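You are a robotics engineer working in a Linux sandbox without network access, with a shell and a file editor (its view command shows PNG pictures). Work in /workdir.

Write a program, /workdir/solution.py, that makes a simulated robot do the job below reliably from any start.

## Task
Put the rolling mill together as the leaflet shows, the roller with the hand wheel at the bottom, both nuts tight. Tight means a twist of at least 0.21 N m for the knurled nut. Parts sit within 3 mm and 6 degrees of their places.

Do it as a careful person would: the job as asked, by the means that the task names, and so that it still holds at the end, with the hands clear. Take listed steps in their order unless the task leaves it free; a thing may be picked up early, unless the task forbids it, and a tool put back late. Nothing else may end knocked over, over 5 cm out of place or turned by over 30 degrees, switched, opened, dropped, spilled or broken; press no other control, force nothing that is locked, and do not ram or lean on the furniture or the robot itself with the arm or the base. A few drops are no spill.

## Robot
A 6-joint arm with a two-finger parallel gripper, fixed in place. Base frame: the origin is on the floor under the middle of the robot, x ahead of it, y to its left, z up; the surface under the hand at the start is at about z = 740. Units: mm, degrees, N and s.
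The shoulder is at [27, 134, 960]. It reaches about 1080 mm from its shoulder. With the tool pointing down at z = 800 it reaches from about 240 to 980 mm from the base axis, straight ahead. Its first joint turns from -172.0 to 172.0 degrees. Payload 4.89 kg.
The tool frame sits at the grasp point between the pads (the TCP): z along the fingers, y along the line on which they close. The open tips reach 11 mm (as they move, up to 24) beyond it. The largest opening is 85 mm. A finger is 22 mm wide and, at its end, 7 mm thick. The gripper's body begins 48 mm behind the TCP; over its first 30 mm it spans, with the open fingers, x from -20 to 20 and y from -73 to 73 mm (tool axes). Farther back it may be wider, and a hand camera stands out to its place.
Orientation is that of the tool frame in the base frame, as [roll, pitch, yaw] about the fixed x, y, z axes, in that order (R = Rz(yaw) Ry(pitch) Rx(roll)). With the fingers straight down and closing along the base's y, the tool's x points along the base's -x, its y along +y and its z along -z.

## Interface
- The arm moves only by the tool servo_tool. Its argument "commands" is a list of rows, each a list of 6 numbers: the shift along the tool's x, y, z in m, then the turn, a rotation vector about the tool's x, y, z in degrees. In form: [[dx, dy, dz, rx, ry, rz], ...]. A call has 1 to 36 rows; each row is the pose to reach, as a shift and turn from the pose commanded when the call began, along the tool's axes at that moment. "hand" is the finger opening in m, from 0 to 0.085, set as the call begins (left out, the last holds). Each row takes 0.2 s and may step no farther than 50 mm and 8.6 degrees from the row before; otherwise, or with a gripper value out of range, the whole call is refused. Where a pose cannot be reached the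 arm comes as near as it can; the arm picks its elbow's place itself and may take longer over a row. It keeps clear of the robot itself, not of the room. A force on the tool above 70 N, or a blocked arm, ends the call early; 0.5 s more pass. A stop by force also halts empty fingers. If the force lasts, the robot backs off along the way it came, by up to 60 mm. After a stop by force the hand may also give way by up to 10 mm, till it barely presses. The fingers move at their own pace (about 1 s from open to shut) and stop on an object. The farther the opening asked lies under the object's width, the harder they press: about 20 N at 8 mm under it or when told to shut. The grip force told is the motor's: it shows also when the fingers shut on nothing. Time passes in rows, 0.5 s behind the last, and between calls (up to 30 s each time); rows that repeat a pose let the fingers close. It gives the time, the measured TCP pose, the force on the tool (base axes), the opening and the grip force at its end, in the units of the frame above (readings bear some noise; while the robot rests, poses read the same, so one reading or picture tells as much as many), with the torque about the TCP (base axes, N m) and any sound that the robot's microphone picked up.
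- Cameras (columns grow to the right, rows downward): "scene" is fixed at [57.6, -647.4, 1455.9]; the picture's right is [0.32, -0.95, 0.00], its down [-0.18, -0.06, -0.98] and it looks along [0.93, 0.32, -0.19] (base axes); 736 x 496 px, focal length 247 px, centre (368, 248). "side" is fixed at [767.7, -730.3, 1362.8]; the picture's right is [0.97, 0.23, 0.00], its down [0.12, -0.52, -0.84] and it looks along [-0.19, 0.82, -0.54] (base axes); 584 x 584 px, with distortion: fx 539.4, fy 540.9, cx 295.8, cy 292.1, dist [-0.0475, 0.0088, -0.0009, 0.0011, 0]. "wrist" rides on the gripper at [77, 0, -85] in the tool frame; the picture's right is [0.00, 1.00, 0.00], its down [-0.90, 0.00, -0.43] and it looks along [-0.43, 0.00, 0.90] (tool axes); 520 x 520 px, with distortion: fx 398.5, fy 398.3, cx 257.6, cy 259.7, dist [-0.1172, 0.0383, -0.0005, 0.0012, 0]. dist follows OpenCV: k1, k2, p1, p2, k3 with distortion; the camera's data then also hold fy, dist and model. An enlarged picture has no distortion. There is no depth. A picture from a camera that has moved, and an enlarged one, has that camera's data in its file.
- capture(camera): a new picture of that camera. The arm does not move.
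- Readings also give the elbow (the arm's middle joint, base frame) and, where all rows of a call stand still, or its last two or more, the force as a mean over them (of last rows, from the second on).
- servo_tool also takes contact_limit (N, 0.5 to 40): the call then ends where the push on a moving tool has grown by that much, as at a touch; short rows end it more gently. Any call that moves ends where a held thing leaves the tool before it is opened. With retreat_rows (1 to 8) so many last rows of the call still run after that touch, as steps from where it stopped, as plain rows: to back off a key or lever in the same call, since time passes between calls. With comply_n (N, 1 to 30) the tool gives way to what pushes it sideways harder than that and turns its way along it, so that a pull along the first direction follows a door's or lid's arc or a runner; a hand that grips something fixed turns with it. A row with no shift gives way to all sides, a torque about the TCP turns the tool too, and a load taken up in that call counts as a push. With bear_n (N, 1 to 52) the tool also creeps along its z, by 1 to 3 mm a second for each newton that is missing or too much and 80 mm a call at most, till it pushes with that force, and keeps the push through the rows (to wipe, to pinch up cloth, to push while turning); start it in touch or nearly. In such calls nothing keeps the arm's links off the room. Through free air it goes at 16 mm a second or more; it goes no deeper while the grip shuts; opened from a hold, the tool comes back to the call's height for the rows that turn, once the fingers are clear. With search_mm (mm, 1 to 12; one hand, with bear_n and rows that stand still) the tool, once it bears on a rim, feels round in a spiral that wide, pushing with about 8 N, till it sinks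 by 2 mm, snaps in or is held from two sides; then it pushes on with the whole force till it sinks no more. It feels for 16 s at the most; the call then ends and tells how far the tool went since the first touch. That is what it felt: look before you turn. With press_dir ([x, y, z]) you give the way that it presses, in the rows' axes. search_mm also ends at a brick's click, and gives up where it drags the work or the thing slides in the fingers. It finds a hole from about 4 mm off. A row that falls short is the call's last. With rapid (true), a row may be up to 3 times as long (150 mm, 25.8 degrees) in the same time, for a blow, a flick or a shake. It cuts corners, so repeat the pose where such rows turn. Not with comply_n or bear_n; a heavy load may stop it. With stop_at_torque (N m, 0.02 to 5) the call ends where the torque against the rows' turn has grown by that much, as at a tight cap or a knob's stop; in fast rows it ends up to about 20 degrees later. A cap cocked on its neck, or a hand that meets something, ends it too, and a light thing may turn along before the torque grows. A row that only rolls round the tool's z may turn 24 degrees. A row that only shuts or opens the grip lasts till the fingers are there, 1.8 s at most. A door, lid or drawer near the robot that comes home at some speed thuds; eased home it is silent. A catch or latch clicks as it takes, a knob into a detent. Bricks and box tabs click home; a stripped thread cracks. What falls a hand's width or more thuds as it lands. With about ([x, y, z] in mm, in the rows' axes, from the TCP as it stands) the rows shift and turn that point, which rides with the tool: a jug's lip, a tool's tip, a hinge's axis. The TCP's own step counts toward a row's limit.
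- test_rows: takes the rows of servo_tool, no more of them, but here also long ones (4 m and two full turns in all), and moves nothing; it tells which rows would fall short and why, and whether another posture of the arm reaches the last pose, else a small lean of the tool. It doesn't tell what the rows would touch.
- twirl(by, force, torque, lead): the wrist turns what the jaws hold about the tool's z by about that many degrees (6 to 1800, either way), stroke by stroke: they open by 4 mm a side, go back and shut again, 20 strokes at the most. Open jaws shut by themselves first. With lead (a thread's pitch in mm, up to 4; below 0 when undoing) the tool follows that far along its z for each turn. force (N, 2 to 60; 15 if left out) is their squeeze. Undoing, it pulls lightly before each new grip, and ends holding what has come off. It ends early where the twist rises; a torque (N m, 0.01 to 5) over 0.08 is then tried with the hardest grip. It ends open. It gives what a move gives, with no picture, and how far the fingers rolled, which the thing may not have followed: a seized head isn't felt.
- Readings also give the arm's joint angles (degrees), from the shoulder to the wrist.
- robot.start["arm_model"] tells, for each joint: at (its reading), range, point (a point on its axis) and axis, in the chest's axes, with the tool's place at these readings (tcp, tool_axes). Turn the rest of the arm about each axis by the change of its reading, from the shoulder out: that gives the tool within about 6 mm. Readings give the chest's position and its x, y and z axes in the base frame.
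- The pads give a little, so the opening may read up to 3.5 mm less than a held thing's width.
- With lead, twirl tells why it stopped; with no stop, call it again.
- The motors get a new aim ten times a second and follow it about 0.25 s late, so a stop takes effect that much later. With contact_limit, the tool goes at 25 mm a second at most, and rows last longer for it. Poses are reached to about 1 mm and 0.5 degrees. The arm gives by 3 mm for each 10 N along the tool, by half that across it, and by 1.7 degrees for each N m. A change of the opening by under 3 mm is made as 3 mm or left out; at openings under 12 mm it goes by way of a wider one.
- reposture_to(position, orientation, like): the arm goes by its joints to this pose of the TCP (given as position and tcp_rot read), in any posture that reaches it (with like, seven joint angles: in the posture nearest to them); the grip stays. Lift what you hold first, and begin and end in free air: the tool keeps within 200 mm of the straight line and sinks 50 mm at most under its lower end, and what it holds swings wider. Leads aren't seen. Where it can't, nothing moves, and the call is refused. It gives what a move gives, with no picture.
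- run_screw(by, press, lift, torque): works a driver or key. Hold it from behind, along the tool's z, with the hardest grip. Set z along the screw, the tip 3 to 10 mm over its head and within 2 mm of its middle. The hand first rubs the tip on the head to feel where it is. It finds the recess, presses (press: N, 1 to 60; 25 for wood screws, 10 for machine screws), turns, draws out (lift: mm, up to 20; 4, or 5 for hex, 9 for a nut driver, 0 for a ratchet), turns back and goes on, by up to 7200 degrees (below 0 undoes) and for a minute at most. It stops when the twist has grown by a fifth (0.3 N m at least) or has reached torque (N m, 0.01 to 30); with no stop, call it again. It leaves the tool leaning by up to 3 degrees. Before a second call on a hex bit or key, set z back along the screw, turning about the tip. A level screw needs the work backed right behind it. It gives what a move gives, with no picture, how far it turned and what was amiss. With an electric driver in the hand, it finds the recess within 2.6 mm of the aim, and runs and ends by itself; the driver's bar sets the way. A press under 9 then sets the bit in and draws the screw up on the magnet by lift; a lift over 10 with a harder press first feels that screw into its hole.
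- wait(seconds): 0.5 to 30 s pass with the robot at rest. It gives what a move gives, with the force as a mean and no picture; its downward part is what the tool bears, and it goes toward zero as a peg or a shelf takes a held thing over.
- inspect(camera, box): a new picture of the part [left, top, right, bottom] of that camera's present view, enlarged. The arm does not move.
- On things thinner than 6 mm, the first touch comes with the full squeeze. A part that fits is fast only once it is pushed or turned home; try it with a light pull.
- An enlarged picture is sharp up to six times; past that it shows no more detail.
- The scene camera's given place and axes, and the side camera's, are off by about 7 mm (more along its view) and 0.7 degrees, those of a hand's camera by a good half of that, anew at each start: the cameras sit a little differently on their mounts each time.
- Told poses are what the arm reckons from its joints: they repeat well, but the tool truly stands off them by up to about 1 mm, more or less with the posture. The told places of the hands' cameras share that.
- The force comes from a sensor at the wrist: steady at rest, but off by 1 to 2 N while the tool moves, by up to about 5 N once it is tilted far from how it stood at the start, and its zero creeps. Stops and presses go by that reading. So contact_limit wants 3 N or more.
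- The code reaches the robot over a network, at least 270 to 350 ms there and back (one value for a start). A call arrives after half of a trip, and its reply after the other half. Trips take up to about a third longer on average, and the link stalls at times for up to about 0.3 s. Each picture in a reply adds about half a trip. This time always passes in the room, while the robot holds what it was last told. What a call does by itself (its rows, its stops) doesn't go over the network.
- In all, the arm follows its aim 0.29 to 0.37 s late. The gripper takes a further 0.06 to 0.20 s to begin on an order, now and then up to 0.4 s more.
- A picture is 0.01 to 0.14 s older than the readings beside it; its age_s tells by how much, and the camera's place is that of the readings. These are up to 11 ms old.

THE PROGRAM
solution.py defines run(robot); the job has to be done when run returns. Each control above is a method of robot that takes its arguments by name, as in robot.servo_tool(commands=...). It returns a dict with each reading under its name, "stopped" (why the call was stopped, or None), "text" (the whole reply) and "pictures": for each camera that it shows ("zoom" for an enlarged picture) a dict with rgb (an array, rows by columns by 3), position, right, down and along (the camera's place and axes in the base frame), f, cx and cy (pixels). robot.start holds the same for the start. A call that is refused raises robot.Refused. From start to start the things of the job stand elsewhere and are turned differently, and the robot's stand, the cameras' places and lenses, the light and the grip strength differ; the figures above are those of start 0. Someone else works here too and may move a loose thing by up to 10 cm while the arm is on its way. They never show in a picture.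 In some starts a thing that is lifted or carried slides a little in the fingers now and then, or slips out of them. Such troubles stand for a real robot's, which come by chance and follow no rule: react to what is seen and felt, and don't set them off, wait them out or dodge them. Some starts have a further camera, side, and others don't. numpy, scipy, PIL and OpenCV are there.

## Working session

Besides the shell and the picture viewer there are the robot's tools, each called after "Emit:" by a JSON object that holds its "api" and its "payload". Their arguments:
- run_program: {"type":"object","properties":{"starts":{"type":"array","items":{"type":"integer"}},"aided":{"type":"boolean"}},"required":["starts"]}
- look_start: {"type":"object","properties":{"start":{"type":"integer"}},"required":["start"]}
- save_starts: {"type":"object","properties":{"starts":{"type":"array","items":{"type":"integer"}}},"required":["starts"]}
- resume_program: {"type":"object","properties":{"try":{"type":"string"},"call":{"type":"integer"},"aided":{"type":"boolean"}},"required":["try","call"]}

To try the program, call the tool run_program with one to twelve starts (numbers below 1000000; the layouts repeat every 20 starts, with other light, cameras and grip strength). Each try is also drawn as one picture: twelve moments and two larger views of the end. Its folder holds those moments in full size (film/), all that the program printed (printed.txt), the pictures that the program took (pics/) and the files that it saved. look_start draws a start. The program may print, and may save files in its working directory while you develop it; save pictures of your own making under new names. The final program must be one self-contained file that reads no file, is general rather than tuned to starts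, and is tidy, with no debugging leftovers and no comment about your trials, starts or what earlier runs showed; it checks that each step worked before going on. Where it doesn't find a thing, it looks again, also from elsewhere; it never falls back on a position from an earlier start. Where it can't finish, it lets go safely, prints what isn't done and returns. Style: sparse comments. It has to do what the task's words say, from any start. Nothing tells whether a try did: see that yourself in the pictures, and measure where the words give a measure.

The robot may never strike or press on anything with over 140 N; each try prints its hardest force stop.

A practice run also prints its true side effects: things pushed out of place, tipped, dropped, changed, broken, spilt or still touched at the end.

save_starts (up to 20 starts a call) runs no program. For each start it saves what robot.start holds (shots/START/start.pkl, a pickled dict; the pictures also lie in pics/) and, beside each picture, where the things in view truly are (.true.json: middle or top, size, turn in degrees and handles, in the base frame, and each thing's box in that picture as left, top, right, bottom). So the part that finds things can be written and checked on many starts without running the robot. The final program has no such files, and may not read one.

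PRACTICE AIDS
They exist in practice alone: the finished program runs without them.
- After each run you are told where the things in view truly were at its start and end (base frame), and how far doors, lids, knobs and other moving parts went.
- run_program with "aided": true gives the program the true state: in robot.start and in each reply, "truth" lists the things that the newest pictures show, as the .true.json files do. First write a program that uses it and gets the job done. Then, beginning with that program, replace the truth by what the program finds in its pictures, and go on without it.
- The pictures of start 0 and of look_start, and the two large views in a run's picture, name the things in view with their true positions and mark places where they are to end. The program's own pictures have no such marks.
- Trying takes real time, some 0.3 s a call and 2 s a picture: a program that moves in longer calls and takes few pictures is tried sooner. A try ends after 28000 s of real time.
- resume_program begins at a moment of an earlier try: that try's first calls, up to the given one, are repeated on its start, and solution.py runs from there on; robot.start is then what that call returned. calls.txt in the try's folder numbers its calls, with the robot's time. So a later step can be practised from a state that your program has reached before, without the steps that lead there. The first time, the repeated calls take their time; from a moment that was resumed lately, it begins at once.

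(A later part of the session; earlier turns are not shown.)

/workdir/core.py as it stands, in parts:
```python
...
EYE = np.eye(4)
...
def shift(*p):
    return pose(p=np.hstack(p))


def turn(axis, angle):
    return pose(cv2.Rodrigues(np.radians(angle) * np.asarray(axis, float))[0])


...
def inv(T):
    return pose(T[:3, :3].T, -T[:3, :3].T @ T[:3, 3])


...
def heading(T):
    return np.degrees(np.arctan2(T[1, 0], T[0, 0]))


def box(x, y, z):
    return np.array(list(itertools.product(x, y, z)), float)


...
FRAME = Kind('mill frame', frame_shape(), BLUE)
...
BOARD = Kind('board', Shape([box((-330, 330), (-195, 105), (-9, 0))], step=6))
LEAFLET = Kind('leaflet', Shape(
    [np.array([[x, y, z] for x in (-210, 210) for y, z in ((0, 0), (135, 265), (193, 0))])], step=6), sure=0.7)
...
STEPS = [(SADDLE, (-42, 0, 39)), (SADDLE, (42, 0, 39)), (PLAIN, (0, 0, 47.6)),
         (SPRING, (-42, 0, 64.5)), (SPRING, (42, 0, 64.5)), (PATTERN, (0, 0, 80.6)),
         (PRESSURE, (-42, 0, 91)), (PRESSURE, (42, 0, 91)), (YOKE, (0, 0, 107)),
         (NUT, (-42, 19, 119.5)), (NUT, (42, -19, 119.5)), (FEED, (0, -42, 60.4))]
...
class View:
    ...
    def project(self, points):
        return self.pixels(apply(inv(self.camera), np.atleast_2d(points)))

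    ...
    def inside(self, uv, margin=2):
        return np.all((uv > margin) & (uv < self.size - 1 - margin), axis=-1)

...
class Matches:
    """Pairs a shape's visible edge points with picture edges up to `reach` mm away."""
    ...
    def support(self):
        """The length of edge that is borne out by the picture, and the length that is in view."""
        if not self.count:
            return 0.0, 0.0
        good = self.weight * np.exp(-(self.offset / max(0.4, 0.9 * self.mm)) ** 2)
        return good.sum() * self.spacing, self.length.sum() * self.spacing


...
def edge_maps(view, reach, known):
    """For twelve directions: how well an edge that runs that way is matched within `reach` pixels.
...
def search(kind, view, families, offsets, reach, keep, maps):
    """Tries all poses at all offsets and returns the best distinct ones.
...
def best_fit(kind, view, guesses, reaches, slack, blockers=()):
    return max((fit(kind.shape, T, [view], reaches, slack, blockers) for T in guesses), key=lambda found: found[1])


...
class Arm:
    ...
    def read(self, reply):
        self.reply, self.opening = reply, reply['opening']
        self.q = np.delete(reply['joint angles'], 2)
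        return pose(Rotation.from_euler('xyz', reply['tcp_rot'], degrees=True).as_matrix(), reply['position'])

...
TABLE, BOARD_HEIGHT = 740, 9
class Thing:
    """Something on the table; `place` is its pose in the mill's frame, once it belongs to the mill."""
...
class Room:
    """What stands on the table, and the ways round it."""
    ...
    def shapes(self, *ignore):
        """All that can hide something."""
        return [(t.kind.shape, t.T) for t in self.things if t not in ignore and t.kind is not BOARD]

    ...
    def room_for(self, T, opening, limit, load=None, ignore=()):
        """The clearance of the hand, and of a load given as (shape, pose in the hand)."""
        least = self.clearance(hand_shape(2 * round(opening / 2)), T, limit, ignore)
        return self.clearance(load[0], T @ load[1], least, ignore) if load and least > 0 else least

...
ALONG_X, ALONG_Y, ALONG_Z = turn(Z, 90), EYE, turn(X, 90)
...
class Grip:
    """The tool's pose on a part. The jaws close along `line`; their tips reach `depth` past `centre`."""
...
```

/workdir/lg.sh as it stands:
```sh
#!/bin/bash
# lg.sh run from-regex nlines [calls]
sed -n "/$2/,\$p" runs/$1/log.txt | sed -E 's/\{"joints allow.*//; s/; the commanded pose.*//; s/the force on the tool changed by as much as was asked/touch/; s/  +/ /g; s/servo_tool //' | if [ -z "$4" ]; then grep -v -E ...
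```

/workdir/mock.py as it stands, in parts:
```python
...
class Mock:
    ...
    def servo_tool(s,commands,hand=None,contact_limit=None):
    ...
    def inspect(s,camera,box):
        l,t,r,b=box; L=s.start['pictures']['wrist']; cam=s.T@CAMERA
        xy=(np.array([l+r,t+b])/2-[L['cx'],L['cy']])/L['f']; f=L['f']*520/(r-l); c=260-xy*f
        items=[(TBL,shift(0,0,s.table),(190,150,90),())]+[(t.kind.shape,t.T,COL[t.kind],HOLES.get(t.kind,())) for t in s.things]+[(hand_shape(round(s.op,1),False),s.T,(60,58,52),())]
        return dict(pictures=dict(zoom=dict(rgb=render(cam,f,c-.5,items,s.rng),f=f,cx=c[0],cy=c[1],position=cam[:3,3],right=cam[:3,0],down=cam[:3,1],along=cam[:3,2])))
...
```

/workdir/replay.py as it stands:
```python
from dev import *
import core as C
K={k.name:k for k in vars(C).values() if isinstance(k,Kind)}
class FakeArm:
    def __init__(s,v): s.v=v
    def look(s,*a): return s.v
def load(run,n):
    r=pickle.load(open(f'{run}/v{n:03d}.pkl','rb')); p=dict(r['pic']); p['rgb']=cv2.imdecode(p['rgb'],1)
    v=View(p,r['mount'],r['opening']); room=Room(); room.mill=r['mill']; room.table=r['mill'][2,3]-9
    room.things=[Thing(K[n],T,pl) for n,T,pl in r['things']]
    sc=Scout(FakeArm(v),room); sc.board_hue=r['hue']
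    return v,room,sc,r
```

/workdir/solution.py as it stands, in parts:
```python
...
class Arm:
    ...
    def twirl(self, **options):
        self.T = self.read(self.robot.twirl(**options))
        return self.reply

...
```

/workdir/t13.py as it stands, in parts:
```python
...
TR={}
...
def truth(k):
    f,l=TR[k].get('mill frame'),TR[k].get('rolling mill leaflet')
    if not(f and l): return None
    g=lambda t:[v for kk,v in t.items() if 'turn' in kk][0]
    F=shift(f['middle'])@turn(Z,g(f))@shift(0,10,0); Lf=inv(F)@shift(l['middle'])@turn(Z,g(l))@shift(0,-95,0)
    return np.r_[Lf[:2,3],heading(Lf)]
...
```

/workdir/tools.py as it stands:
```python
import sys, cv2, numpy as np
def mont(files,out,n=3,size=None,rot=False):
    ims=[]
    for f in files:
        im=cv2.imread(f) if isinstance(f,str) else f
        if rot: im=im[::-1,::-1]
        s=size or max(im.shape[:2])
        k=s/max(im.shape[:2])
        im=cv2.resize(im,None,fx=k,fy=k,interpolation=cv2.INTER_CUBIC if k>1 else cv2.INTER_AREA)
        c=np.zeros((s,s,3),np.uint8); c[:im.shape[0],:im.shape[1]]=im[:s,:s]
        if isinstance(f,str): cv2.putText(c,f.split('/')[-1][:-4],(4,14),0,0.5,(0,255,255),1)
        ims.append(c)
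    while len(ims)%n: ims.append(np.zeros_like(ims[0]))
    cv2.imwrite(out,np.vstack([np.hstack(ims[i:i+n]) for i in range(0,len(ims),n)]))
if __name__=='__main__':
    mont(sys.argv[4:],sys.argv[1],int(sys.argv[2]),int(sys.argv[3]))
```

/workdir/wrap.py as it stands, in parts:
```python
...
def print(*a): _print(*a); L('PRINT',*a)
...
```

```bash
cd /workdir; grep -E 'MARK|^grip' runs/010_start1*/log.txt; python3 - <<'E'
import json,glob
f=sorted(glob.glob('shots/0/pics/*wrist*.true.json'))[0]
d=json.load(open(f)); 
for t in (d if isinstance(d,list) else d['things']):
    if 'nut' in str(t): print(t)
E
grep -A14 MARK runs/010_start121/log.txt | cut -c1-200 | head -8; grep -n 'PROFILE' runs/010_start121/log.txt | cut -c1-40; awk '/PROFILE stroke 3/{f=1} f&&/\[/{print; n++} n>2{exit}' runs/010_start121/log.txt | cut -c1-150;  awk '/PROFILE stroke 3/{f=1} f&&/\[/{print; n++} n>2{exit}' runs/010_start131/log.txt | cut -c1-150
```

```text
runs/010_start121/log.txt:grip 19.4 height 6.9275895088693495
runs/010_start121/log.txt:MARK 55
runs/010_start125/log.txt:grip 31.1 height 6.941250024686834
runs/010_start125/log.txt:MARK 62
runs/010_start130/log.txt:grip 21.9 height 6.620996588492645
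runs/010_start130/log.txt:MARK 63
runs/010_start131/log.txt:grip 44.3 height 6.879815004995475
runs/010_start131/log.txt:MARK 60
{'name': 'knurled nut', 'centre': [611.0, -153.0, 756.0], 'size': [28.0, 28.0, 15.0], 'yaw': -60.0, 'tilt': 0, 'foot_top_z': [749.0, 764.0]}
{'name': 'knurled nut', 'centre': [671.0, -117.0, 756.0], 'size': [28.0, 28.0, 15.0], 'yaw': -45.0, 'tilt': 0, 'foot_top_z': [749.0, 764.0], 'box': [-1, 365, 24, 386]}
MARK 55
  [56] servo_tool 20 {'hand': 0.038} t=230 p=[589.2, 194.9, 890.8] F=[-0.5, 0.0, 0.3] op=38.5 g=0.1  {'out of reach, approached as far as the arm can': 'row 5 (row 5: joint 6 at its end (1 is at the s
  [57] servo_tool 1 {'hand': 0.0} t=232 p=[589.1, 196.1, 891.2] F=[-0.8, 4.1, 1.4] op=27.3 g=19.7  {"joints allow a turn about the tool's z of": [0.0, -350.0]}
  [58] servo_tool 20 {} t=233 p=[589.1, 195.9, 891.1] F=[-3.1, 7.7, 0.9] op=27.3 g=20.0  {'out of reach, approached as far as the arm can': 'row 1 (row 1: joint 6 at its end (1 is at the shoulder); sh
  [59] servo_tool 21 {} t=234 p=[589.1, 195.9, 891.1] F=[-3.3, 7.9, 1.0] op=27.3 g=19.8  {'out of reach, approached as far as the arm can': 'row 1 (row 1: joint 6 at its end (1 is at the shoulder); sh
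  [60] servo_tool 20 {} t=235 p=[589.1, 195.6, 891.0] F=[-1.6, 9.8, 0.8] op=27.3 g=19.0  {'out of reach, approached as far as the arm can': 'row 1 (row 1: joint 6 at its end (1 is at the shoulder); sh
  [61] servo_tool 20 {} t=236 p=[589.0, 195.7, 890.8] F=[-2.7, 12.9, 1.0] op=27.3 g=19.6  {'out of reach, approached as far as the arm can': 'row 1 (row 1: joint 6 at its end (1 is at the shoulder); s
  [62] servo_tool 20 {} t=241 p=[591.4, 195.7, 890.8] F=[2.0, 12.4, 4.4] op=27.3 g=20.2  {"joints allow a turn about the tool's z of": [150.0, -190.0]}
97:PROFILE stroke 0 zero 0.000 op 27.3 g
98:PRINT PROFILE stroke 0 zero 0.000 op 
112:PROFILE stroke 1 zero 0.000 op 27.5 
113:PRINT PROFILE stroke 1 zero 0.000 op
127:PROFILE stroke 2 zero 0.000 op 27.9 
128:PRINT PROFILE stroke 2 zero 0.000 op
142:PROFILE stroke 3 zero 0.000 op 27.9 
143:PRINT PROFILE stroke 3 zero 0.000 op
157:PROFILE stroke 4 zero -0.010 op 27.9
158:PRINT PROFILE stroke 4 zero -0.010 o
172:PROFILE stroke 5 zero 0.000 op 27.5 
173:PRINT PROFILE stroke 5 zero 0.000 op
PROFILE stroke 3 zero 0.000 op 27.9 g 20.0: 0.000 0.060 0.020 0.050 0.050 0.040 0.030 0.040 0.040 0.000 0.030 F [0.1, 6.1, -0.1]
  [109] servo_tool 14 {'hand': 0.038} t=333 p=[590.7, 191.8, 889.4] F=[-0.1, -0.1, 0.2] op=38.5 g=0.1  {"joints allow a turn about the tool's z of": [
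  [110] servo_tool 1 {'hand': 0.0} t=334 p=[589.9, 192.7, 889.2] F=[-3.3, 1.1, 1.3] op=27.9 g=20.4  {"joints allow a turn about the tool's z of": [210
PROFILE stroke 3 zero 0.000 op 27.2 g 43.6: -0.010 0.010 0.020 0.010 0.010 0.020 0.030 0.020 0.030 0.000 0.020 F [-2.5, -5.4, 0.5]
  [114] servo_tool 14 {'hand': 0.038} t=344 p=[730.7, 54.7, 888.9] F=[0.0, -0.2, 0.2] op=38.0 g=0.1  {"joints allow a turn about the tool's z of": [23
  [115] servo_tool 1 {'hand': 0.0} t=345 p=[730.5, 54.9, 888.9] F=[-0.8, 0.5, 0.3] op=27.6 g=43.5  {"joints allow a turn about the tool's z of": [230.
```

```bash
cd /workdir && cat > exp2.py <<'E'
import numpy as np
from scipy.spatial.transform import Rotation
def run(robot):
    S={'r':robot.start}
    def yaw():
        r=robot.inspect(camera='wrist',box=[100,100,420,420])
        n=[t for t in r['truth'] if t['name']=='knurled nut' and t['centre'][2]>850]
        return (n[0]['yaw'], n[0]['centre'][2]) if n else None
    def sv(rows,**k):
        S['r']=robot.servo_tool(commands=rows,**k); return S['r']
    def rot(a,step=8,rest=1,**k):
        n=max(1,int(np.ceil(abs(a)/step)))
        return sv([[0,0,0,0,0,a*(i+1)/n] for i in range(n)]+[[0,0,0,0,0,a]]*rest,**k)
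    def hand(h): return sv([[0]*6],hand=h)
    def q6(): return S['r']['joint angles'][-1]
    def centre():
        for _ in range(2):
            r=sv([[0]*6]*2); R=Rotation.from_euler('xyz',r['tcp_rot'],degrees=True).as_matrix()
            f=R.T@np.array(r['contact_force'])
            sv([[f[0]*0.00015,f[1]*0.00015,0,0,0,0]]*2)
    def tw(**k):
        S['r']=r=robot.twirl(**k); print('twirl',k,(r['stopped'] or '')[:60],r['fingers rolled'],r['strokes'],'yaw',yaw(),'q6',q6(),r['position']); return r
    print('start',yaw(),q6(),S['r']['position'])
    for _ in range(2):
        if tw(by=700,force=20,lead=1)['stopped']: break
    z=S['r']['position'][2]
    rot(-q6()-30 if 0 else 0); 
    k="joints allow a turn about the tool's z of"
    def home():
        hand(0.038); a=S['r'][k]; lo,hi=min(a),max(a); rot(lo+60,24)
    home(); hand(0); centre(); out=[]
    for i in range(16):
        r=rot(3); out.append(f"{r['torque'][2]:.2f}/{yaw()[0]:.0f}")
    print('steps',*out,'g',r['grasp_force'],r['contact_force'])
    for name,kw in (('slow',dict(a=90,step=3)),('mid',dict(a=120,step=8)),('mid',dict(a=120,step=8)),('fast',dict(a=192,step=24)),('fast',dict(a=192,step=24)),('rapid',dict(a=200,step=25,rapid=True))):
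        home(); hand(0); r=rot(**kw); hand(0.038); print(name,r['stopped'],yaw())
    try:
        for _ in range(2):
            home(); hand(0); r=rot(a=210,step=70,rapid=True); hand(0.038); print('rapid70',r['stopped'],yaw())
    except robot.Refused as e: print(e)
    tw(by=400,force=60,torque=0.4,lead=0.01)
E
cp exp2.py solution.py
```

```text
(no output)
```

Emit:
{"api": "resume_program", "payload": {"try": "010_start121", "call": 55, "aided": true}}

```text
start 121: the program ran to its end; ended at 404 s after 85 calls; force stops 0; side effects: none; picture: runs/011_start121/film.png
truly, at the start (base frame, mm): bronze saddle middle [797.0, -110.0, 758.0], turned 50.0 degrees; bronze saddle middle [677.0, 258.0, 749.0], turned 63.0 degrees; spring block middle [565.0, 32.0, 765.0], turned -146.0 degrees; spring block middle [864.0, 81.0, 750.0], turned -174.0 degrees; pressure block middle [606.0, -36.0, 759.0], turned 46.0 degrees; pressure block middle [820.0, -17.0, 759.0], turned -173.0 degrees; plain roller middle [505.0, 333.0, 780.0], turned -136.0 degrees; pattern roller middle [436.0, 281.0, 780.0], turned -135.0 degrees; mill yoke middle [390.0, 206.0, 764.0], turned -45.0 degrees; feed table middle [723.0, -98.0, 763.0], turned -45.0 degrees; knurled nut middle [692.0, -31.0, 756.0], turned -8.0 degrees; knurled nut middle [695.0, -145.0, 756.0], turned -85.0 degrees; mill frame middle [599.0, 146.0, 808.0], turned -45.0 degrees; beige job board middle [574.0, 122.0, 760.0], turned -45.0 degrees
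truly, at the end (base frame, mm): bronze saddle middle [797.0, -110.0, 758.0], turned 50.0 degrees; bronze saddle middle [677.0, 258.0, 749.0], turned 63.0 degrees; spring block middle [565.0, 32.0, 765.0], turned -146.0 degrees; spring block middle [864.0, 81.0, 750.0], turned -174.0 degrees; pressure block middle [606.0, -36.0, 759.0], turned 46.0 degrees; pressure block middle [820.0, -17.0, 759.0], turned -173.0 degrees; plain roller middle [505.0, 333.0, 780.0], turned -136.0 degrees; pattern roller middle [436.0, 281.0, 780.0], turned -135.0 degrees; mill yoke middle [605.0, 154.0, 856.0], turned -45.0 degrees; feed table middle [723.0, -98.0, 763.0], turned -45.0 degrees; knurled nut middle [590.0, 197.0, 868.0], turned 2.0 degrees; knurled nut middle [695.0, -145.0, 756.0], turned -85.0 degrees; mill frame middle [599.0, 146.0, 808.0], turned -45.0 degrees; beige job board middle [574.0, 122.0, 760.0], turned -45.0 degrees; rolling mill leaflet middle [801.0, 324.0, 873.0], turned -46.0 degrees
start (-124.0, 869.0) 146.4 [589.8, 197.0, 890.7]
twirl {'by': 700, 'force': 20, 'lead': 1} it turns too hard, or the strokes slip, at about 0.30 N m 229.0 4 yaw (8.0, 868.0) q6 -44.8 [589.8, 196.8, 890.6]
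steps 0.02/8 0.00/8 0.14/8 0.24/8 0.18/8 0.16/8 0.15/7 0.11/7 0.12/7 0.09/7 0.07/7 0.00/7 0.13/7 0.24/7 0.25/7 0.19/7 g 20.5 [0.2, -0.4, 0.9]
slow None (6.0, 868.0)
mid None (6.0, 868.0)
mid None (6.0, 868.0)
fast None (4.0, 868.0)
fast None (3.0, 868.0)
rapid None (3.0, 868.0)
row 1 steps farther than a row can; nothing moved
twirl {'by': 400, 'force': 60, 'torque': 0.4, 'lead': 0.01}  400.0 3 yaw (2.0, 868.0) q6 106.6 [589.9, 196.6, 890.5]
```

```bash
cd /workdir && cat t13.py; cat t14.py; cat dev.py | head -40; grep -h find_leaflet runs/009*/log.txt | cut -c1-150
```

```text
from replay import *
import re,copy
TR={}
for k in range(20):
    for f in glob.glob(f'shots/{k}/pics/*.true.json'):
        d=json.load(open(f)); d=d if isinstance(d,list) else d.get('things',d)
        for t in d: TR.setdefault(k,{})[t['name']]=t
print(TR[0]['rolling mill leaflet'])
def truth(k):
    f,l=TR[k].get('mill frame'),TR[k].get('rolling mill leaflet')
    if not(f and l): return None
    g=lambda t:[v for kk,v in t.items() if 'turn' in kk][0]
    F=shift(f['middle'])@turn(Z,g(f))@shift(0,10,0); Lf=inv(F)@shift(l['middle'])@turn(Z,g(l))@shift(0,-95,0)
    return np.r_[Lf[:2,3],heading(Lf)]
for k in range(20): print(k,truth(k),end='; ')
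print()
for run in sorted(glob.glob('runs/009_*')+glob.glob('runs/008_*')):
    n=int(re.search(r'find_leaflet.* v(\d+)',open(run+'/log.txt').read())[1]); v,room,sc,r=load(run,n); F=room.mill; out=[]
    for med in (0,5,9):
        view=copy.copy(v)
        if med: view.tones,view.blurs=cv2.medianBlur(v.rgb,med).astype(np.float32)+14,{}
        poses = [[F @ shift(0, 170, -BOARD_HEIGHT) @ turn(Z, yaw)] for yaw in range(-15, 16)]
        known = room.shapes()
        guesses = search(LEAFLET, view, poses, grid(150, 3) @ F[:3, :3].T, 3, 6, edge_maps(view, 3, [view.hand, *known]))
        T, share = best_fit(LEAFLET, view, guesses, (4, 3, 2), (30, 30, 0.5, 0.2, 0.2, 30), known)
        M=inv(F)@T; out.append(f'{np.r_[M[:2,3],heading(M)].round()} {share:.2f} seen {Matches(view,LEAFLET.shape,T,.8,known).support()[1]:.0f}')
    print(run[-3:],n,truth(int(run.split('start')[1])%20).round() if truth(int(run.split('start')[1])%20) is not None else None,*out,sep=' | ')
from dev import *
room=Room(); room.table=-9; room.things=[Thing(FRAME,EYE,EYE),Thing(BOARD,EYE)]+[Thing(k,shift(p),shift(p)) for k,p in STEPS[:-1]]
flat=Room(); flat.table=-9; flat.things=[Thing(BOARD,EYE)]
G=shift(STEPS[-1][1])
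print('lean dy depth: clearance at goal (w+2, w+8), flat on the board')
for lean in (0,-10,-15,-20,-25,-30):
    for dy in (0,-3,-6):
        print(lean,dy,end=':  ')
        for depth in (4,2,0,-1):
            g=Grip(ALONG_X,60,depth,lean,0,(0,dy,0))
            print(f'd{depth} {room.room_for(G@g.tool,62,9):.1f} {room.room_for(G@g.tool,68,9):.1f} flat {flat.room_for(shift(0,0,4)@g.tool,60,9):.1f} |',end=' ')
        print()
import pickle, json, glob, time, cv2, numpy as np
from core import *
from tools import mont
np.set_printoptions(precision=2,suppress=True,linewidth=170)
def draw(view,items,scale=1,reach=0.8,gain=1.0):
    im=np.clip(255*(view.rgb[:,:,::-1]/255.)**(1/gain),0,255).astype(np.uint8)
    im=cv2.resize(im,None,fx=scale,fy=scale,interpolation=cv2.INTER_CUBIC)
    for it in items:
        shape,T=it[:2]
        m=Matches(view,shape,T,reach,it[2] if len(it)>2 else ())
        if not m.count: continue
        uv=view.project(apply(T,m.p))
        for (u,v),w,o in zip(uv,m.weight,m.offset):
            col=(0,255,0) if w>0.2 and abs(o)<max(0.35,0.8*m.mm) else (255,0,255)
            cv2.circle(im,(int(((u+.5)*scale-.5)*16),int(((v+.5)*scale-.5)*16)),14,col,-1,cv2.LINE_AA,4)
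    return im
def loadpic(base):
    d=json.load(open(base+'.json')); d['rgb']=cv2.imread(base+'.png')[:,:,::-1].copy(); return d

from scipy.spatial import cKDTree
def dimfit(build,P,free,T,pics,mount,fitmount=True,reaches=(3,2,1.5,1,.8,.6,.5,.5),groups=None,arm=(0.35,0.05),inhand=False,blockers=None,fixT=False,creases=0.3):
    P=dict(P); groups=groups or list(range(len(pics))); G=max(groups)+1
    E=[np.eye(4) for _ in range(G)]; views=[View(p) for p in pics]; nP=len(free); P0=dict(P)
    for reach in reaches:
        S=build(P); D=[]
        for k in free:
            S2=build(dict(P,**{k:P[k]+2e-3}))
            _,j=cKDTree(np.c_[S2.p,S2.n1+S2.n2]).query(np.c_[S.p,S.n1+S.n2]); d=(S2.p[j]-S.p)/2e-3; d[np.abs(d).max(1)>4]=0; D.append(d)
        D=np.array(D).reshape(nP,len(S.p),3)
        for v,g in zip(views,groups): v.camera=v.told@E[g]@mount
        ms=[Matches(v,S,T,reach,blockers(v) if blockers else ()) for v in views]
        n=nP+12+6*G; x=np.zeros(n)
        for it in range(4):
            H=np.zeros((n,n)); b=np.zeros(n)
            pri=np.r_[np.full(nP,3.),np.full(6,1e-4 if fixT else 50.),[5,5,5,.6,.6,.6] if fitmount else [1e-4]*6,np.tile([arm[0]]*3+[arm[1]]*3,G)]
            cur=np.r_[[P[k]-P0[k] for k in free],np.zeros(6),untwist(mount) if fitmount else np.zeros(6),np.hstack([untwist(e) for e in E])]
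            H+=np.diag(1/pri**2); b+=(cur+x)/pri**2
            for m,g in zip(ms,groups):
                if not m.count: continue
                C=inv(m.view.camera)@T; q=apply(C,m.p); k=m.mm*m.view.f/q[:,2:]; nc=m.line*k; no=nc@C[:3,:3]
find_leaflet: [-11.99 162.56  -9.    -0.01  -0.01   1.23] [0.13 0.19] v5 leaflet=0.84
find_leaflet: [ 16.9  164.92  -9.    -0.01  -0.01  -0.65] [0.1  0.24] v5 leaflet=0.91
find_leaflet: [-25.33 152.89  -9.    -0.01  -0.01  -2.83] [0.09 0.16] v5 leaflet=0.78
find_leaflet: [ 62.22 154.14  -9.    -0.     0.     1.01] [0.06 0.2 ] v5 leaflet=0.86
find_leaflet: [  7.46 154.24  -9.    -0.01  -0.01  -1.02] [0.05 0.13] v5 leaflet=0.85
find_leaflet: [ -8.48 160.15  -9.    -0.01  -0.01   1.12] [0.08 0.2 ] v5 leaflet=0.90
find_leaflet: [-66.38 159.27  -9.    -0.01  -0.01   5.17] [0.1  0.28] v5 leaflet=0.81
find_leaflet: [ 31.57 283.45  -9.     0.     0.     0.05] [0.13 0.24] v5 leaflet=0.84
find_leaflet: [-11.77 159.3   -9.    -0.01  -0.01  -0.33] [0.11 0.21] v5 leaflet=0.89
find_leaflet: [-93.54 142.66  -9.    -0.01  -0.02  -0.72] [0.11 0.29] v5 leaflet=0.80
find_leaflet: [ -0.12 161.26  -9.    -0.01  -0.01  -0.03] [0.14 0.24] v5 leaflet=0.79
find_leaflet: [-16.64 163.02  -9.    -0.01  -0.01  -0.78] [0.12 0.25] v5 leaflet=0.83
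```

```bash
cd /workdir && export OMP_NUM_THREADS=1 OPENBLAS_NUM_THREADS=1; python3 - <<'E'
import re
s=open('t13.py').read()
s=s.replace("print(TR[0]['rolling mill leaflet'])\n","").replace("g=lambda t:[v for kk,v in t.items() if 'turn' in kk][0]","g=lambda t:t['yaw']").replace("['middle']","['centre']").replace("for k in range(20): print(k,truth(k),end='; ')\nprint()\n","")
open('t13.py','w').write(s)
E
python3 t13.py
```

```text
rt0 | 5 | None | [-12. 163.   1.] 0.85 seen 536 | [-12. 163.   1.] 0.86 seen 536 | [-12. 163.   1.] 0.86 seen 536
rt3 | 5 | None | [ 62. 154.   1.] 0.82 seen 565 | [ 62. 154.   1.] 0.83 seen 565 | [ 62. 154.   1.] 0.83 seen 565
120 | 5 | None | [-12. 163.   1.] 0.84 seen 531 | [-12. 163.   1.] 0.85 seen 531 | [-12. 163.   1.] 0.85 seen 537
121 | 5 | [ 15. 164.  -1.] | [ 17. 165.  -1.] 0.91 seen 529 | [ 17. 165.  -1.] 0.91 seen 529 | [ 17. 165.  -1.] 0.91 seen 529
122 | 5 | [-27. 151.  -3.] | [-25. 153.  -3.] 0.78 seen 575 | [-25. 153.  -3.] 0.79 seen 575 | [-25. 153.  -3.] 0.77 seen 575
123 | 5 | None | [ 62. 154.   1.] 0.86 seen 520 | [ 62. 154.   1.] 0.86 seen 520 | [ 62. 154.   1.] 0.86 seen 520
124 | 5 | None | [  7. 154.  -1.] 0.85 seen 552 | [  7. 154.  -1.] 0.86 seen 552 | [  8. 154.  -1.] 0.86 seen 552
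125 | 5 | None | [ -8. 160.   1.] 0.90 seen 512 | [ -8. 160.   1.] 0.91 seen 512 | [ -8. 160.   1.] 0.91 seen 512
126 | 5 | None | [-66. 159.   5.] 0.81 seen 519 | [-66. 159.   5.] 0.82 seen 519 | [-67. 159.   5.] 0.82 seen 519
127 | 5 | [  0. 160.   0.] | [ 32. 283.   0.] 0.84 seen 557 | [ -1. 162.  -0.] 0.91 seen 454 | [ -1. 162.  -0.] 0.81 seen 454
128 | 5 | None | [-12. 159.  -0.] 0.89 seen 524 | [-12. 159.  -0.] 0.89 seen 524 | [-12. 159.  -0.] 0.89 seen 524
129 | 5 | None | [-94. 143.  -1.] 0.80 seen 525 | [-93. 143.  -1.] 0.81 seen 525 | [-94. 143.  -1.] 0.81 seen 525
130 | 5 | None | [ -0. 161.  -0.] 0.79 seen 592 | [ -0. 161.  -0.] 0.79 seen 592 | [  0. 161.  -0.] 0.79 seen 592
131 | 5 | None | [-17. 163.  -1.] 0.83 seen 531 | [-40. 108.   0.] 0.83 seen 571 | [-16. 163.  -1.] 0.82 seen 531
```

```bash
cd /workdir && python3 tools.py tmp/m.png 4 330 runs/009_start12{0,2,6,7,9}/o005.jpg runs/009_start130/o005.jpg runs/009_start123/o005.jpg runs/009_start131/o005.jpg
```

```text
(no output)
```

View /workdir/tmp/m.png

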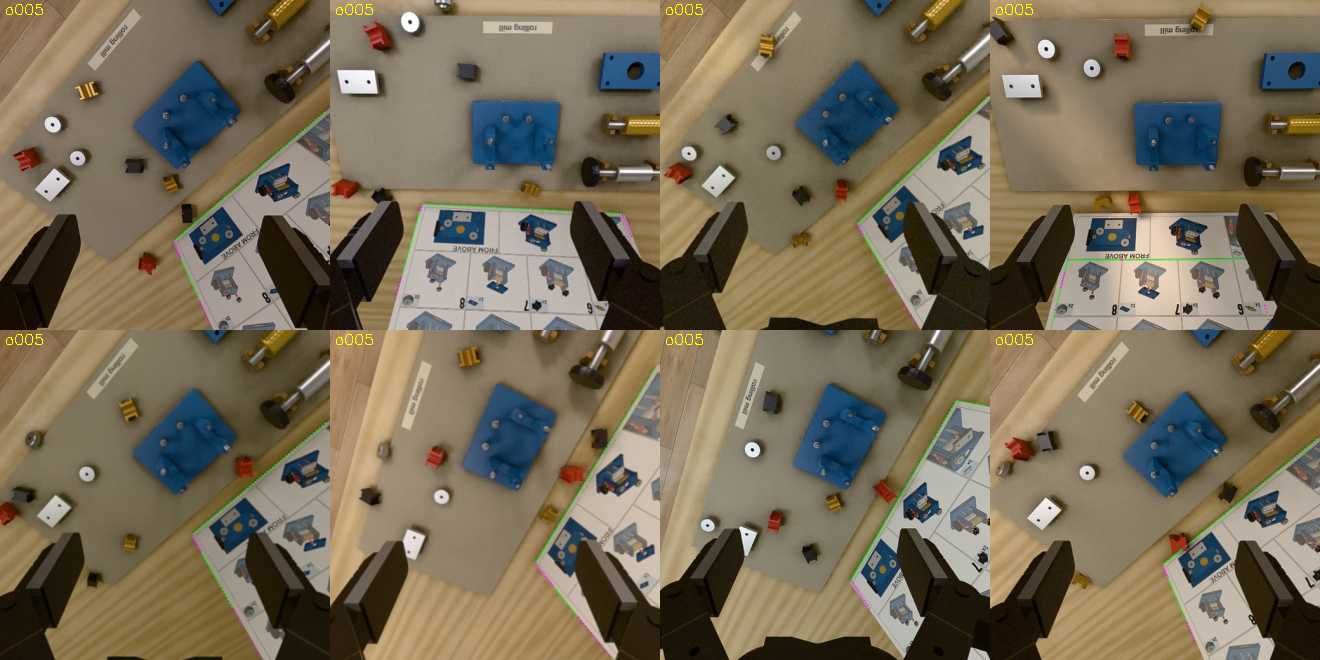

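```bash
cd /workdir && export OMP_NUM_THREADS=1 OPENBLAS_NUM_THREADS=1; cat > t13.py <<'E'
from replay import *
import re,copy
for run in sorted(glob.glob('runs/009_*')+glob.glob('runs/008_*')+glob.glob('runs/010_*')):
    n0=int(re.search(r'find_leaflet.* v(\d+)',open(run+'/log.txt').read())[1])
    ns=[int(f[-7:-4]) for f in sorted(glob.glob(run+'/v0[0-3]*.pkl'))]
    ns=[n for n in ns if n>=n0 and not pickle.load(open(f'{run}/v{n:03d}.pkl','rb'))['args']][:4]
    for med in (7,):
        out=[]
        for n in ns:
            v,room,sc,r=load(run,n); F=room.mill; room.things=room.things[:2]
            view=copy.copy(v)
            if med: view.tones,view.blurs=cv2.medianBlur(v.rgb,med).astype(np.float32)+14,{}
            poses = [[F @ shift(0, 0, -BOARD_HEIGHT) @ turn(Z, yaw)] for yaw in range(-15, 16)]
            known = room.shapes()
            guesses = search(LEAFLET, view, poses, box(range(-150,151,3),range(126,280,3),[0]) @ F[:3, :3].T, 3, 6, edge_maps(view, 3, [view.hand, *known]))
            T, share = best_fit(LEAFLET, view, guesses, (4, 3, 2), (30, 30, 0.5, 0.2, 0.2, 30), known)
            M=inv(F)@T; out.append(f'{np.r_[M[:2,3],heading(M)].round()} {share:.2f} {Matches(view,LEAFLET.shape,T,.8,known).support()[1]:.0f} {int(view.inside(view.project(T[:3, 3]), 0)[0])}')
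        print(run[-3:],*out,sep=' | ')
E
python3 t13.py
```

```text
Traceback (most recent call last):
  File "/workdir/t13.py", line 6, in <module>
    ns=[n for n in ns if n>=n0 and not pickle.load(open(f'{run}/v{n:03d}.pkl','rb'))['args']][:4]
                                       ~~~~~~~~~~~~~~~~~~~~~~~~~~~~~~~~~~~~~~~~~~~~~^^^^^^^^
KeyError: 'args'
```

```bash
cd /workdir && export OMP_NUM_THREADS=1 OPENBLAS_NUM_THREADS=1; sed -i "s/+glob.glob('runs\/008_\*')//" t13.py; python3 t13.py
```

```text
120 | [-12. 163.   1.] 0.85 537 1 | [-12. 162.   1.] 0.85 537 1 | [-12. 162.   1.] 0.85 573 1 | [-13. 163.   1.] 0.83 389 0
121 | [ 17. 165.  -1.] 0.91 529 1 | [ 17. 165.  -1.] 0.91 529 1 | [ 16. 164.  -1.] 0.92 481 1 | [ 16. 165.  -1.] 0.99 346 0
122 | [-25. 153.  -3.] 0.79 575 1 | [-26. 153.  -3.] 0.78 593 1 | [-26. 153.  -3.] 0.97 451 1 | [-27. 153.  -3.] 0.76 498 1
123 | [ 62. 154.   1.] 0.86 520 1 | [ 66. 154.   1.] 0.86 518 1 | [ 63. 153.   1.] 0.96 292 1 | [ 64. 155.   1.] 0.95 329 1
124 | [  8. 154.  -1.] 0.86 552 1 | [  7. 154.  -1.] 0.85 552 1 | [  6. 154.  -1.] 0.86 563 1 | [  6. 155.  -1.] 0.77 471 0
125 | [ -8. 160.   1.] 0.91 512 1 | [ -8. 160.   1.] 0.91 512 1 | [ -9. 159.   1.] 0.91 453 1 | [ -9. 161.   1.] 0.96 258 0
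126 | [-66. 159.   5.] 0.82 519 1 | [-67. 159.   5.] 0.81 519 1 | [-67. 158.   5.] 0.91 430 1
127 | [ -2. 162.  -0.] 0.91 454 1 | [ 24. 162.  -0.] 0.96 348 1
128 | [-12. 159.  -0.] 0.90 524 1 | [-12. 159.  -0.] 0.89 518 1 | [-12. 159.  -0.] 0.88 468 1 | [-14. 159.  -0.] 0.88 240 0
129 | [-94. 143.  -1.] 0.81 525 1 | [-93. 143.  -1.] 0.80 519 1 | [-93. 143.  -1.] 0.91 597 1 | [-94. 142.  -1.] 0.57 357 0
130 | [ -0. 161.  -0.] 0.79 592 1 | [ -0. 161.  -0.] 0.79 592 1 | [ -0. 160.  -0.] 0.95 424 1 | [  1. 162.   0.] 0.95 275 0
131 | [-17. 163.  -1.] 0.83 531 1 | [-17. 163.  -1.] 0.83 519 1 | [-18. 162.  -1.] 0.95 418 1 | [-17. 163.  -1.] 0.88 246 0
121 | [ 17. 165.  -1.] 0.91 528 1 | [ 17. 165.  -1.] 0.90 535 1 | [ 16. 164.  -1.] 0.93 479 1 | [ 16. 165.  -1.] 0.98 346 0
125 | [ -8. 160.   1.] 0.90 506 1 | [ -8. 160.   1.] 0.92 507 1 | [ -9. 159.   1.] 0.92 458 1 | [ -9. 161.   1.] 0.96 263 0
130 | [  0. 161.  -0.] 0.79 593 1 | [ -0. 161.  -0.] 0.79 593 1 | [ -0. 160.  -0.] 0.96 424 1 | [  1. 162.   0.] 0.95 275 0
131 | [-16. 163.  -1.] 0.83 525 1 | [-17. 163.  -1.] 0.83 519 1 | [-18. 162.  -1.] 0.95 419 1
```

```bash
cd /workdir && grep -E '^(approach|set_down|PRINT|take)' runs/009_start121/log.txt | sed -n '8,34p' | sed -E 's/  +/ /g' | cut -c1-150; echo; for s in 120 122 123 124 125 126 127 128 129 130 131; do echo $s $(grep -E '^approach' runs/009_start$s/log.txt | sed -E 's/approach: ([a-z]{2})[a-z]* [a-z]+ (direct|rest \[ *([-0-9]+)\. +([-0-9]+)\.).*lean=([0-9]+)/\1:\3,\4\/\5/; s/:,//'); done
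```

```text
approach: plain roller direct w=32 open=48 cost=0 lean=0
take: [ 8. 0. 14.29 -0. -180. 0. ]
approach: spring block direct w=20.8 open=36.8 cost=0 lean=0
take: [ -0. -0. 27.02 127.28 -127.28 -0. ]
approach: spring block rest [ 0. 90. 0.] w=32 open=48 cost=24 lean=0
take: [ 0. 0. 24.29 0. -90. -0. ]
set_down: [ -29.92 -149.31 10.45 -34.89 84.91 35.64]
approach: spring block rest [ 0. 90. 0.] w=32 open=48 cost=0 lean=0
take: [ 0. -0. 18.29 -127.28 -0. -127.28]
set_down: [ -30.35 -149.67 10.26 100.64 41.98 -101.01]
approach: spring block rest [ 0. 90. 0.] w=32 open=48 cost=0 lean=0
take: [ 0. 0. 18.29 -0. -90. -0. ]
set_down: [ -30.5 -149.23 10.44 -35.17 85.12 35.42]
approach: spring block rest [ 0. 90. 0.] w=32 open=48 cost=0 lean=0
take: [ -0. 0. 18.29 -0. -90. 0. ]
set_down: [ -29.5 -149.23 10.22 -35.11 84.77 35.41]
PRINT Starting the step anew: the spring block could not be turned upright.
approach: spring block rest [ 0. 90. 0.] w=32 open=48 cost=0 lean=0
take: [ -0. -0. 18.29 -127.28 -0. -127.28]
set_down: [ -30.37 -148.61 10.69 101.19 42.05 -100.57]
approach: spring block rest [ 0. 90. 0.] w=32 open=48 cost=0 lean=0
take: [ -0. 0. 18.29 -0. -90. -0. ]
set_down: [ -30.06 -149.93 10.56 -35.13 84.77 35.3 ]
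approach: spring block rest [ 0. 90. 0.] w=32 open=48 cost=0 lean=0
take: [ 0. -0. 18.29 -127.28 -0. -127.28]
set_down: [ -30.01 -149.64 10.4 100.59 41.92 -100.79]
approach: spring block rest [ 0. 90. 0.] w=32 open=48 cost=0 lean=0

120 br/0 br/0 pl/1 sp/0 sp/0 pa/0 pr/0 pr:0,90/0 pr:0,0/45 pr/0 approach: yoke direct w=54 open=70 cost=0 lean=0 kn/0 kn/0 fe/20 fe:0,0/1 fe:0,0/1 fe:0,0/1 fe:0,0/1 fe:0,0/1 fe:0,0/1 fe:0,0/1 fe:0,0/1 fe:0,0/1 fe:0,0/1 fe:0,0/1 fe:0,0/1 fe:0,0/1 fe:0,0/1 fe:0,0/1 fe:0,0/1 fe:0,0/1 fe:0,0/1 fe:0,0/1 fe:0,0/1 fe:0,0/1 fe:0,0/1 fe:0,0/1 fe:0,0/1
122 br/0 br/27 br/0 pl/0 sp/0 sp/0 pa/0 pr/0 pr:0,0/7 pr/0 approach: yoke direct w=54 open=70 cost=0 lean=0 kn/0 approach: TROUBLE no knurled nut was found that the hand has room to take v252 mill frame=0.96 knurled nut=0.71 kn:0,0/33 approach: TROUBLE no knurled nut was found that the hand has room to take v274 knurled nut=0.67 approach: TROUBLE no knurled nut was found that the hand has room to take v276 feed table=0.59 knurled nut=0.51 approach: TROUBLE no knurled nut was found that the hand has room to take v278 feed table=0.59 knurled nut=0.54 approach: TROUBLE no knurled nut was found that the hand has room to take v280 feed table=0.59 knurled nut=0.48 approach: TROUBLE no knurled nut was found that the hand has room to take v282 feed table=0.59 knurled nut=0.54
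123 br/0 br/0 pl/1 sp:0,0/6 sp/0 sp/0 pa/0 pr/0 pr/0 approach: yoke direct w=54 open=70 cost=0 lean=0 kn/0 kn/0 fe/19
124 br:0,0/10 br/0 br/0 pl/1 sp:0,0/30 sp/0 sp/0 pa/0 pr/0 pr/0 approach: yoke direct w=54 open=70 cost=0 lean=0 kn/0 kn/0 fe/20
125 br/0 br:0,0/16 br/0 pl/0 sp/0 sp/0 pa/0 pr/0 pr:0,0/7 pr/0 pr/0 approach: yoke direct w=54 open=70 cost=0 lean=0 kn:0,0/0 kn/0 kn/0 fe/20 fe/20
126 br/0 br:0,0/21 br/0 pl/1 sp/0 sp/0 pa/0 pr/0 pr/0 approach: yoke direct w=54 open=70 cost=0 lean=0 approach: TROUBLE the knurled nut is no longer where it was v196 knurled nut=0.91 kn/0 kn/0 fe/20
127 br/0 br:0,90/0 br:0,0/30 br/0 pl/0 sp/0 sp/0 pa/0 pr:0,0/15 pr:0,0/15 pr:0,0/15 pr:0,0/30 pr/0 pr/0 approach: yoke direct w=54 open=70 cost=0 lean=0 kn/0 kn/0 fe/20
128 br/0 br:0,0/6 br/0 pl/0 sp/0 sp/0 pa/0 pr/0 pr/0 approach: yoke direct w=54 open=70 cost=0 lean=0 kn/0 kn/0 fe/20
129 br/0 br/0 pl/1 sp/0 sp/0 pa/0 pr/0 pr/0 pr/0 pr:0,0/15 pr/0 pr:0,0/8 pr/0 pr/0 approach: yoke direct w=54 open=70 cost=0 lean=0 approach: TROUBLE the knurled nut is no longer where it was v249 knurled nut=0.45 kn/0 kn/39 fe/20 fe:0,0/1 fe:0,0/2 fe:0,0/1 fe:0,0/1 fe:0,0/3 fe/19
130 br/0 br/0 pl/1 sp/17 sp/0 pa/0 pr:0,90/0 pr:0,0/30 pr/0 pr/21 approach: yoke direct w=54 open=70 cost=0 lean=0 kn/0 kn:0,0/35 kn/0 approach: TROUBLE no knurled nut was found that the hand has room to take v331 knurled nut=0.52 approach: TROUBLE no knurled nut was found that the hand has room to take v362 knurled nut=0.52 approach: TROUBLE no knurled nut was found that the hand has room to take v394 knurled nut=0.52 approach: TROUBLE no knurled nut was found that the hand has room to take v426 knurled nut=0.57 approach: TROUBLE the knurled nut is no longer where it was v459 knurled nut=0.44
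131 br/0 br:0,90/25 br:0,90/30 br:0,0/45 br/0 pl/0 sp:0,90/0 sp:0,0/30 sp/0 sp/22 pa/0 pr/0 pr/0 approach: yoke direct w=54 open=70 cost=0 lean=0 kn/0 kn:0,0/34 kn/0 fe/20
```

```bash
cd /workdir && grep -E '^(approach|set_down|PRINT|take|refresh|sight_part)' runs/009_start127/log.txt | awk '/approach: pressure/{f=1} f' | head -24 | sed -E 's/  +/ /g' | cut -c1-130; echo; grep -E '^(approach|set_down|PRINT|take|refresh|sight_part)' runs/009_start131/log.txt | awk '/approach: bronze saddle rest/{f=1} f' | head -14 | sed -E 's/  +/ /g' | cut -c1-130;  echo; ./lg.sh 009_start122 'TROUBLE no knurled' 26 | cut -c1-140
```

```text
approach: pressure block rest [0. 0. 0.] w=32 open=48 cost=0 lean=15
take: TROUBLE the fingers did not get hold of the pressure block v430 pressure block=0.95
PRINT Starting the step anew: the fingers did not get hold of the pressure block.
refresh: True [ 247.36 178.2 1.39 0.04 -0.11 -139.08] v438 pressure block=0.96
approach: pressure block rest [0. 0. 0.] w=32 open=48 cost=0 lean=15
take: TROUBLE the fingers did not get hold of the pressure block v438 pressure block=0.96
PRINT Starting the step anew: the fingers did not get hold of the pressure block.
refresh: True [ 247.55 178.55 1.42 0.04 -0.11 -139.07] v446 pressure block=0.93
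refresh: True [ 247.43 178.83 1.5 0.04 -0.11 -139.06] v449 pressure block=0.96
approach: pressure block rest [0. 0. 0.] w=32 open=48 cost=24 lean=15
take: TROUBLE the fingers did not get hold of the pressure block v449 pressure block=0.96
PRINT Starting the step anew: the fingers did not get hold of the pressure block.
refresh: True [ 247.17 178.44 1.27 0.04 -0.11 -139.04] v458 pressure block=0.93
refresh: True [ 247.18 178.56 1.04 0.04 -0.11 -139.04] v460 pressure block=0.95
approach: pressure block rest [0. 0. 0.] w=32 open=48 cost=12 lean=30
take: [ -0. 0. 21.29 -173.87 -0. -46.59]
sight_part: True [ -0.88 -0.01 20.25 -169.47 0.02 -60.57] v466 pressure block=0.92
set_down: [ -30.32 -150.69 11.85 -0.25 0.06 30.21]
refresh: True [ -26.93 -148.43 10.35 -0.09 -0.04 30.18] v472 pressure block=0.91
approach: pressure block direct w=20.8 open=36.8 cost=0 lean=0
take: [ 0. 0. 25.52 127.28 -127.28 -0. ]
sight_part: True [ -0.4 0.03 25.17 126.51 -126.38 -1.14] v478 pressure block=0.95
sight_part: True [ -0.35 0. 25.16 126.6 -126.23 -1.38] v480 pressure block=0.92
sight_part: True [ -0.24 -0.02 25.02 126.52 -126.17 -1.43] v482 pressure block=0.91

approach: bronze saddle rest [ 0. 90. 0.] w=32 open=48 cost=24 lean=25
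take: [ -0. 0. 24.29 -0. -120. -0. ]
PRINT Starting the step anew: the bronze saddle slipped out of the fingers.
refresh: True [355.14 65.28 1.89 -8.38 89.65 8.23] v61 bronze saddle=0.89
approach: bronze saddle rest [ 0. 90. 0.] w=32 open=48 cost=0 lean=30
take: [ 0. 0. 18.29 -90. -0. -155.88]
sight_part: True [ -5.07 -0.06 20.44 72.35 0.3 164.81] v67 bronze saddle=0.89
set_down: [ 30.01 -150.01 8.4 11.64 89.35 -11.76]
refresh: True [ 35.08 -151.08 9.68 11.95 89.32 -12.08] v74 bronze saddle=0.88
approach: bronze saddle rest [0. 0. 0.] w=32 open=48 cost=24 lean=45
take: [ -0. 0. 24.29 -0. -135. 0. ]
sight_part: True [ 0.57 0.05 22.67 0.03 -134.48 -0.19] v80 bronze saddle=0.94
set_down: [ 30.56 -149.93 10.52 -0.27 -0.19 45.24]
refresh: True [ 30.6 -149.48 10.14 -0.12 -0.04 45.37] v86 bronze saddle=0.91

approach: TROUBLE no knurled nut was found that the hand has room to take v252 mill frame=0.96 knurled nut=0.71
PRINT Starting the step anew: no knurled nut was found that the hand has room to take.
identify: True [ 112.9 -204.71 8. ] v255 knurled nut=0.72
survey: 
 knurled nut [ 115.95 -208.19 10.83] tilt 90
refresh: True [ 115.92 -209.68 5.37 89.97 -2.36 -2.37] v257 knurled nut=0.84
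approach: knurled nut rest [0. 0. 0.] w=27.7 open=43.7 cost=24 lean=33
take: [ -1.52 0. 24.51 -0. 120. -0. ]
 [261] 9 {'contact_limit': 20} t=834 p=[411.9, -189.8, 791.0] F=[0.2, -0.4, 1.5] op=13.9 g=0.0 STOP stopped in row 4: the held thing left th
PRINT Starting the step anew: the knurled nut slipped out of the fingers.
identify: False [ 106.48 -204.54 8. ] v265 knurled nut=0.49
search_mill: knurled nut True
identify: True [ 113.22 -203.54 8. ] v274 knurled nut=0.67
survey: 
 knurled nut [ 112.67 -202.97 -2.39] tilt 90
approach: TROUBLE no knurled nut was found that the hand has room to take v274 knurled nut=0.67
PRINT Starting the step anew: no knurled nut was found that the hand has room to take.
survey: 
 knurled nut [ 112.67 -202.97 -2.39] tilt 90
approach: TROUBLE no knurled nut was found that the hand has room to take v276 feed table=0.59 knurled nut=0.51
PRINT Starting the step anew: no knurled nut was found that the hand has room to take.
survey: 
 knurled nut [ 112.67 -202.97 -2.39] tilt 90
approach: TROUBLE no knurled nut was found that the hand has room to take v278 feed table=0.59 knurled nut=0.54
PRINT Starting the step anew: no knurled nut was found that the hand has room to take.
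survey: 
```

```bash
cd /workdir && export OMP_NUM_THREADS=1 OPENBLAS_NUM_THREADS=1; cat > t14.py <<'E'
from dev import *
room=Room(); room.table=-9; room.things=[Thing(FRAME,EYE,EYE),Thing(BOARD,EYE)]+[Thing(k,shift(p),shift(p)) for k,p in STEPS[:-1]]
flat=Room(); flat.table=-9; flat.things=[Thing(BOARD,EYE)]
G=shift(STEPS[-1][1])
for lean in (-15,-20,-25,-30):
    for dy in (0,-3,-5):
        print(lean,dy,end=':  ')
        for depth in (3,-1):
            g=Grip(ALONG_X,60,depth,lean,0,(0,dy,0))
            print(f'd{depth}',' '.join(f'{room.room_for(shift(h*Z)@G@g.tool,62,9):.1f}' for h in (0,5,10,15,20,30)),f'flat {flat.room_for(shift(0,0,4)@g.tool,60,9):.1f} |',end=' ')
        print()
E
python3 t14.py; ./lg.sh 009_start120 'approach: feed' 16 | cut -c1-150
```

```text
-15 0:  d3 3.4 2.1 0.8 -0.5 -0.8 3.2 flat -0.6 | d-1 3.4 2.1 0.8 0.2 0.2 4.6 flat 3.3 | 
-15 -3:  d3 6.2 5.0 3.7 2.3 2.2 4.0 flat -0.6 | d-1 6.3 4.9 3.7 3.2 2.8 7.3 flat 3.3 | 
-15 -5:  d3 7.8 6.9 5.6 4.2 4.0 4.5 flat -0.6 | d-1 8.1 6.9 5.4 4.3 4.8 8.5 flat 3.3 | 
-20 0:  d3 6.6 6.1 4.4 2.6 2.4 5.0 flat -1.0 | d-1 7.8 6.1 4.1 3.8 3.2 6.5 flat 2.7 | 
-20 -3:  d3 8.1 8.1 6.9 5.5 4.9 6.0 flat -1.0 | d-1 8.1 8.7 7.1 5.7 6.1 9.0 flat 2.7 | 
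-20 -5:  d3 8.1 8.1 8.7 7.3 6.8 6.7 flat -1.0 | d-1 8.1 9.0 9.0 7.3 7.1 9.0 flat 2.7 | 
-25 0:  d3 6.7 6.7 6.7 5.6 5.3 6.1 flat -1.5 | d-1 8.1 8.5 7.8 6.8 6.4 7.5 flat 2.2 | 
-25 -3:  d3 8.1 8.1 9.0 8.4 7.5 8.2 flat -1.5 | d-1 8.1 9.0 9.0 8.4 8.7 9.0 flat 2.2 | 
-25 -5:  d3 8.1 8.1 9.0 9.0 9.0 9.0 flat -1.5 | d-1 8.1 9.0 9.0 9.0 9.0 9.0 flat 2.2 | 
-30 0:  d3 6.8 6.9 6.8 6.9 7.1 6.4 flat -2.1 | d-1 8.1 8.5 9.0 8.7 8.8 8.1 flat 1.3 | 
-30 -3:  d3 8.1 8.1 9.0 9.0 9.0 9.0 flat -2.1 | d-1 8.1 9.0 9.0 9.0 9.0 9.0 flat 1.3 | 
-30 -5:  d3 8.1 8.2 9.0 9.0 9.0 9.0 flat -2.1 | d-1 8.1 9.0 9.0 9.0 9.0 9.0 flat 1.3 | 
approach: feed table direct w=60 open=76 cost=0 lean=20
take: [ 0. 0. 14.86 116.4 -116.4 -20.53]
sight_part: True [ 0.51 0. 14.09 116.17 -116.13 -20.7 ] v278 feed table=0.89
aim: TROUBLE the feed table has slid too far in the fingers v278 feed table=0.89 mill frame=0.83
PRINT Starting the step anew: the feed table has slid too far in the fingers.
sight_part: True [ 0.45 -0. 14.21 116.34 -116.19 -20.73] v281 feed table=0.93
 [283] 11 {'contact_limit': 4} t=922 p=[462.0, 8.0, 771.0] F=[0.1, -3.2, -0.2] op=60.0 g=28.1 STOP stopped in row 6: touch
set_down: [ -49.99 -150.44 8.32 0.15 -0.1 5.06]
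survey: 
 feed table [ -49.99 -150.44 8.32] tilt 0
refresh: True [ -50.02 -151.32 3.63 -0.34 -0.03 5.22] v289 feed table=0.93
refresh: True [ -49.61 -151.69 3.57 -0.78 0.21 5.31] v291 feed table=0.98
approach: feed table rest [0. 0. 0.] w=60 open=76 cost=12 lean=1
take: [ -0. 0. 18.86 127.28 127.28 0. ]
sight_part: True [ -0.27 0.06 18.43 127.31 126.96 0.48] v297 feed table=0.95
 [299] 11 {'contact_limit': 4} t=950 p=[464.9, 11.5, 771.6] F=[0.0, -0.6, 0.7] op=60.0 g=28.1 STOP stopped in row 10: touch
```

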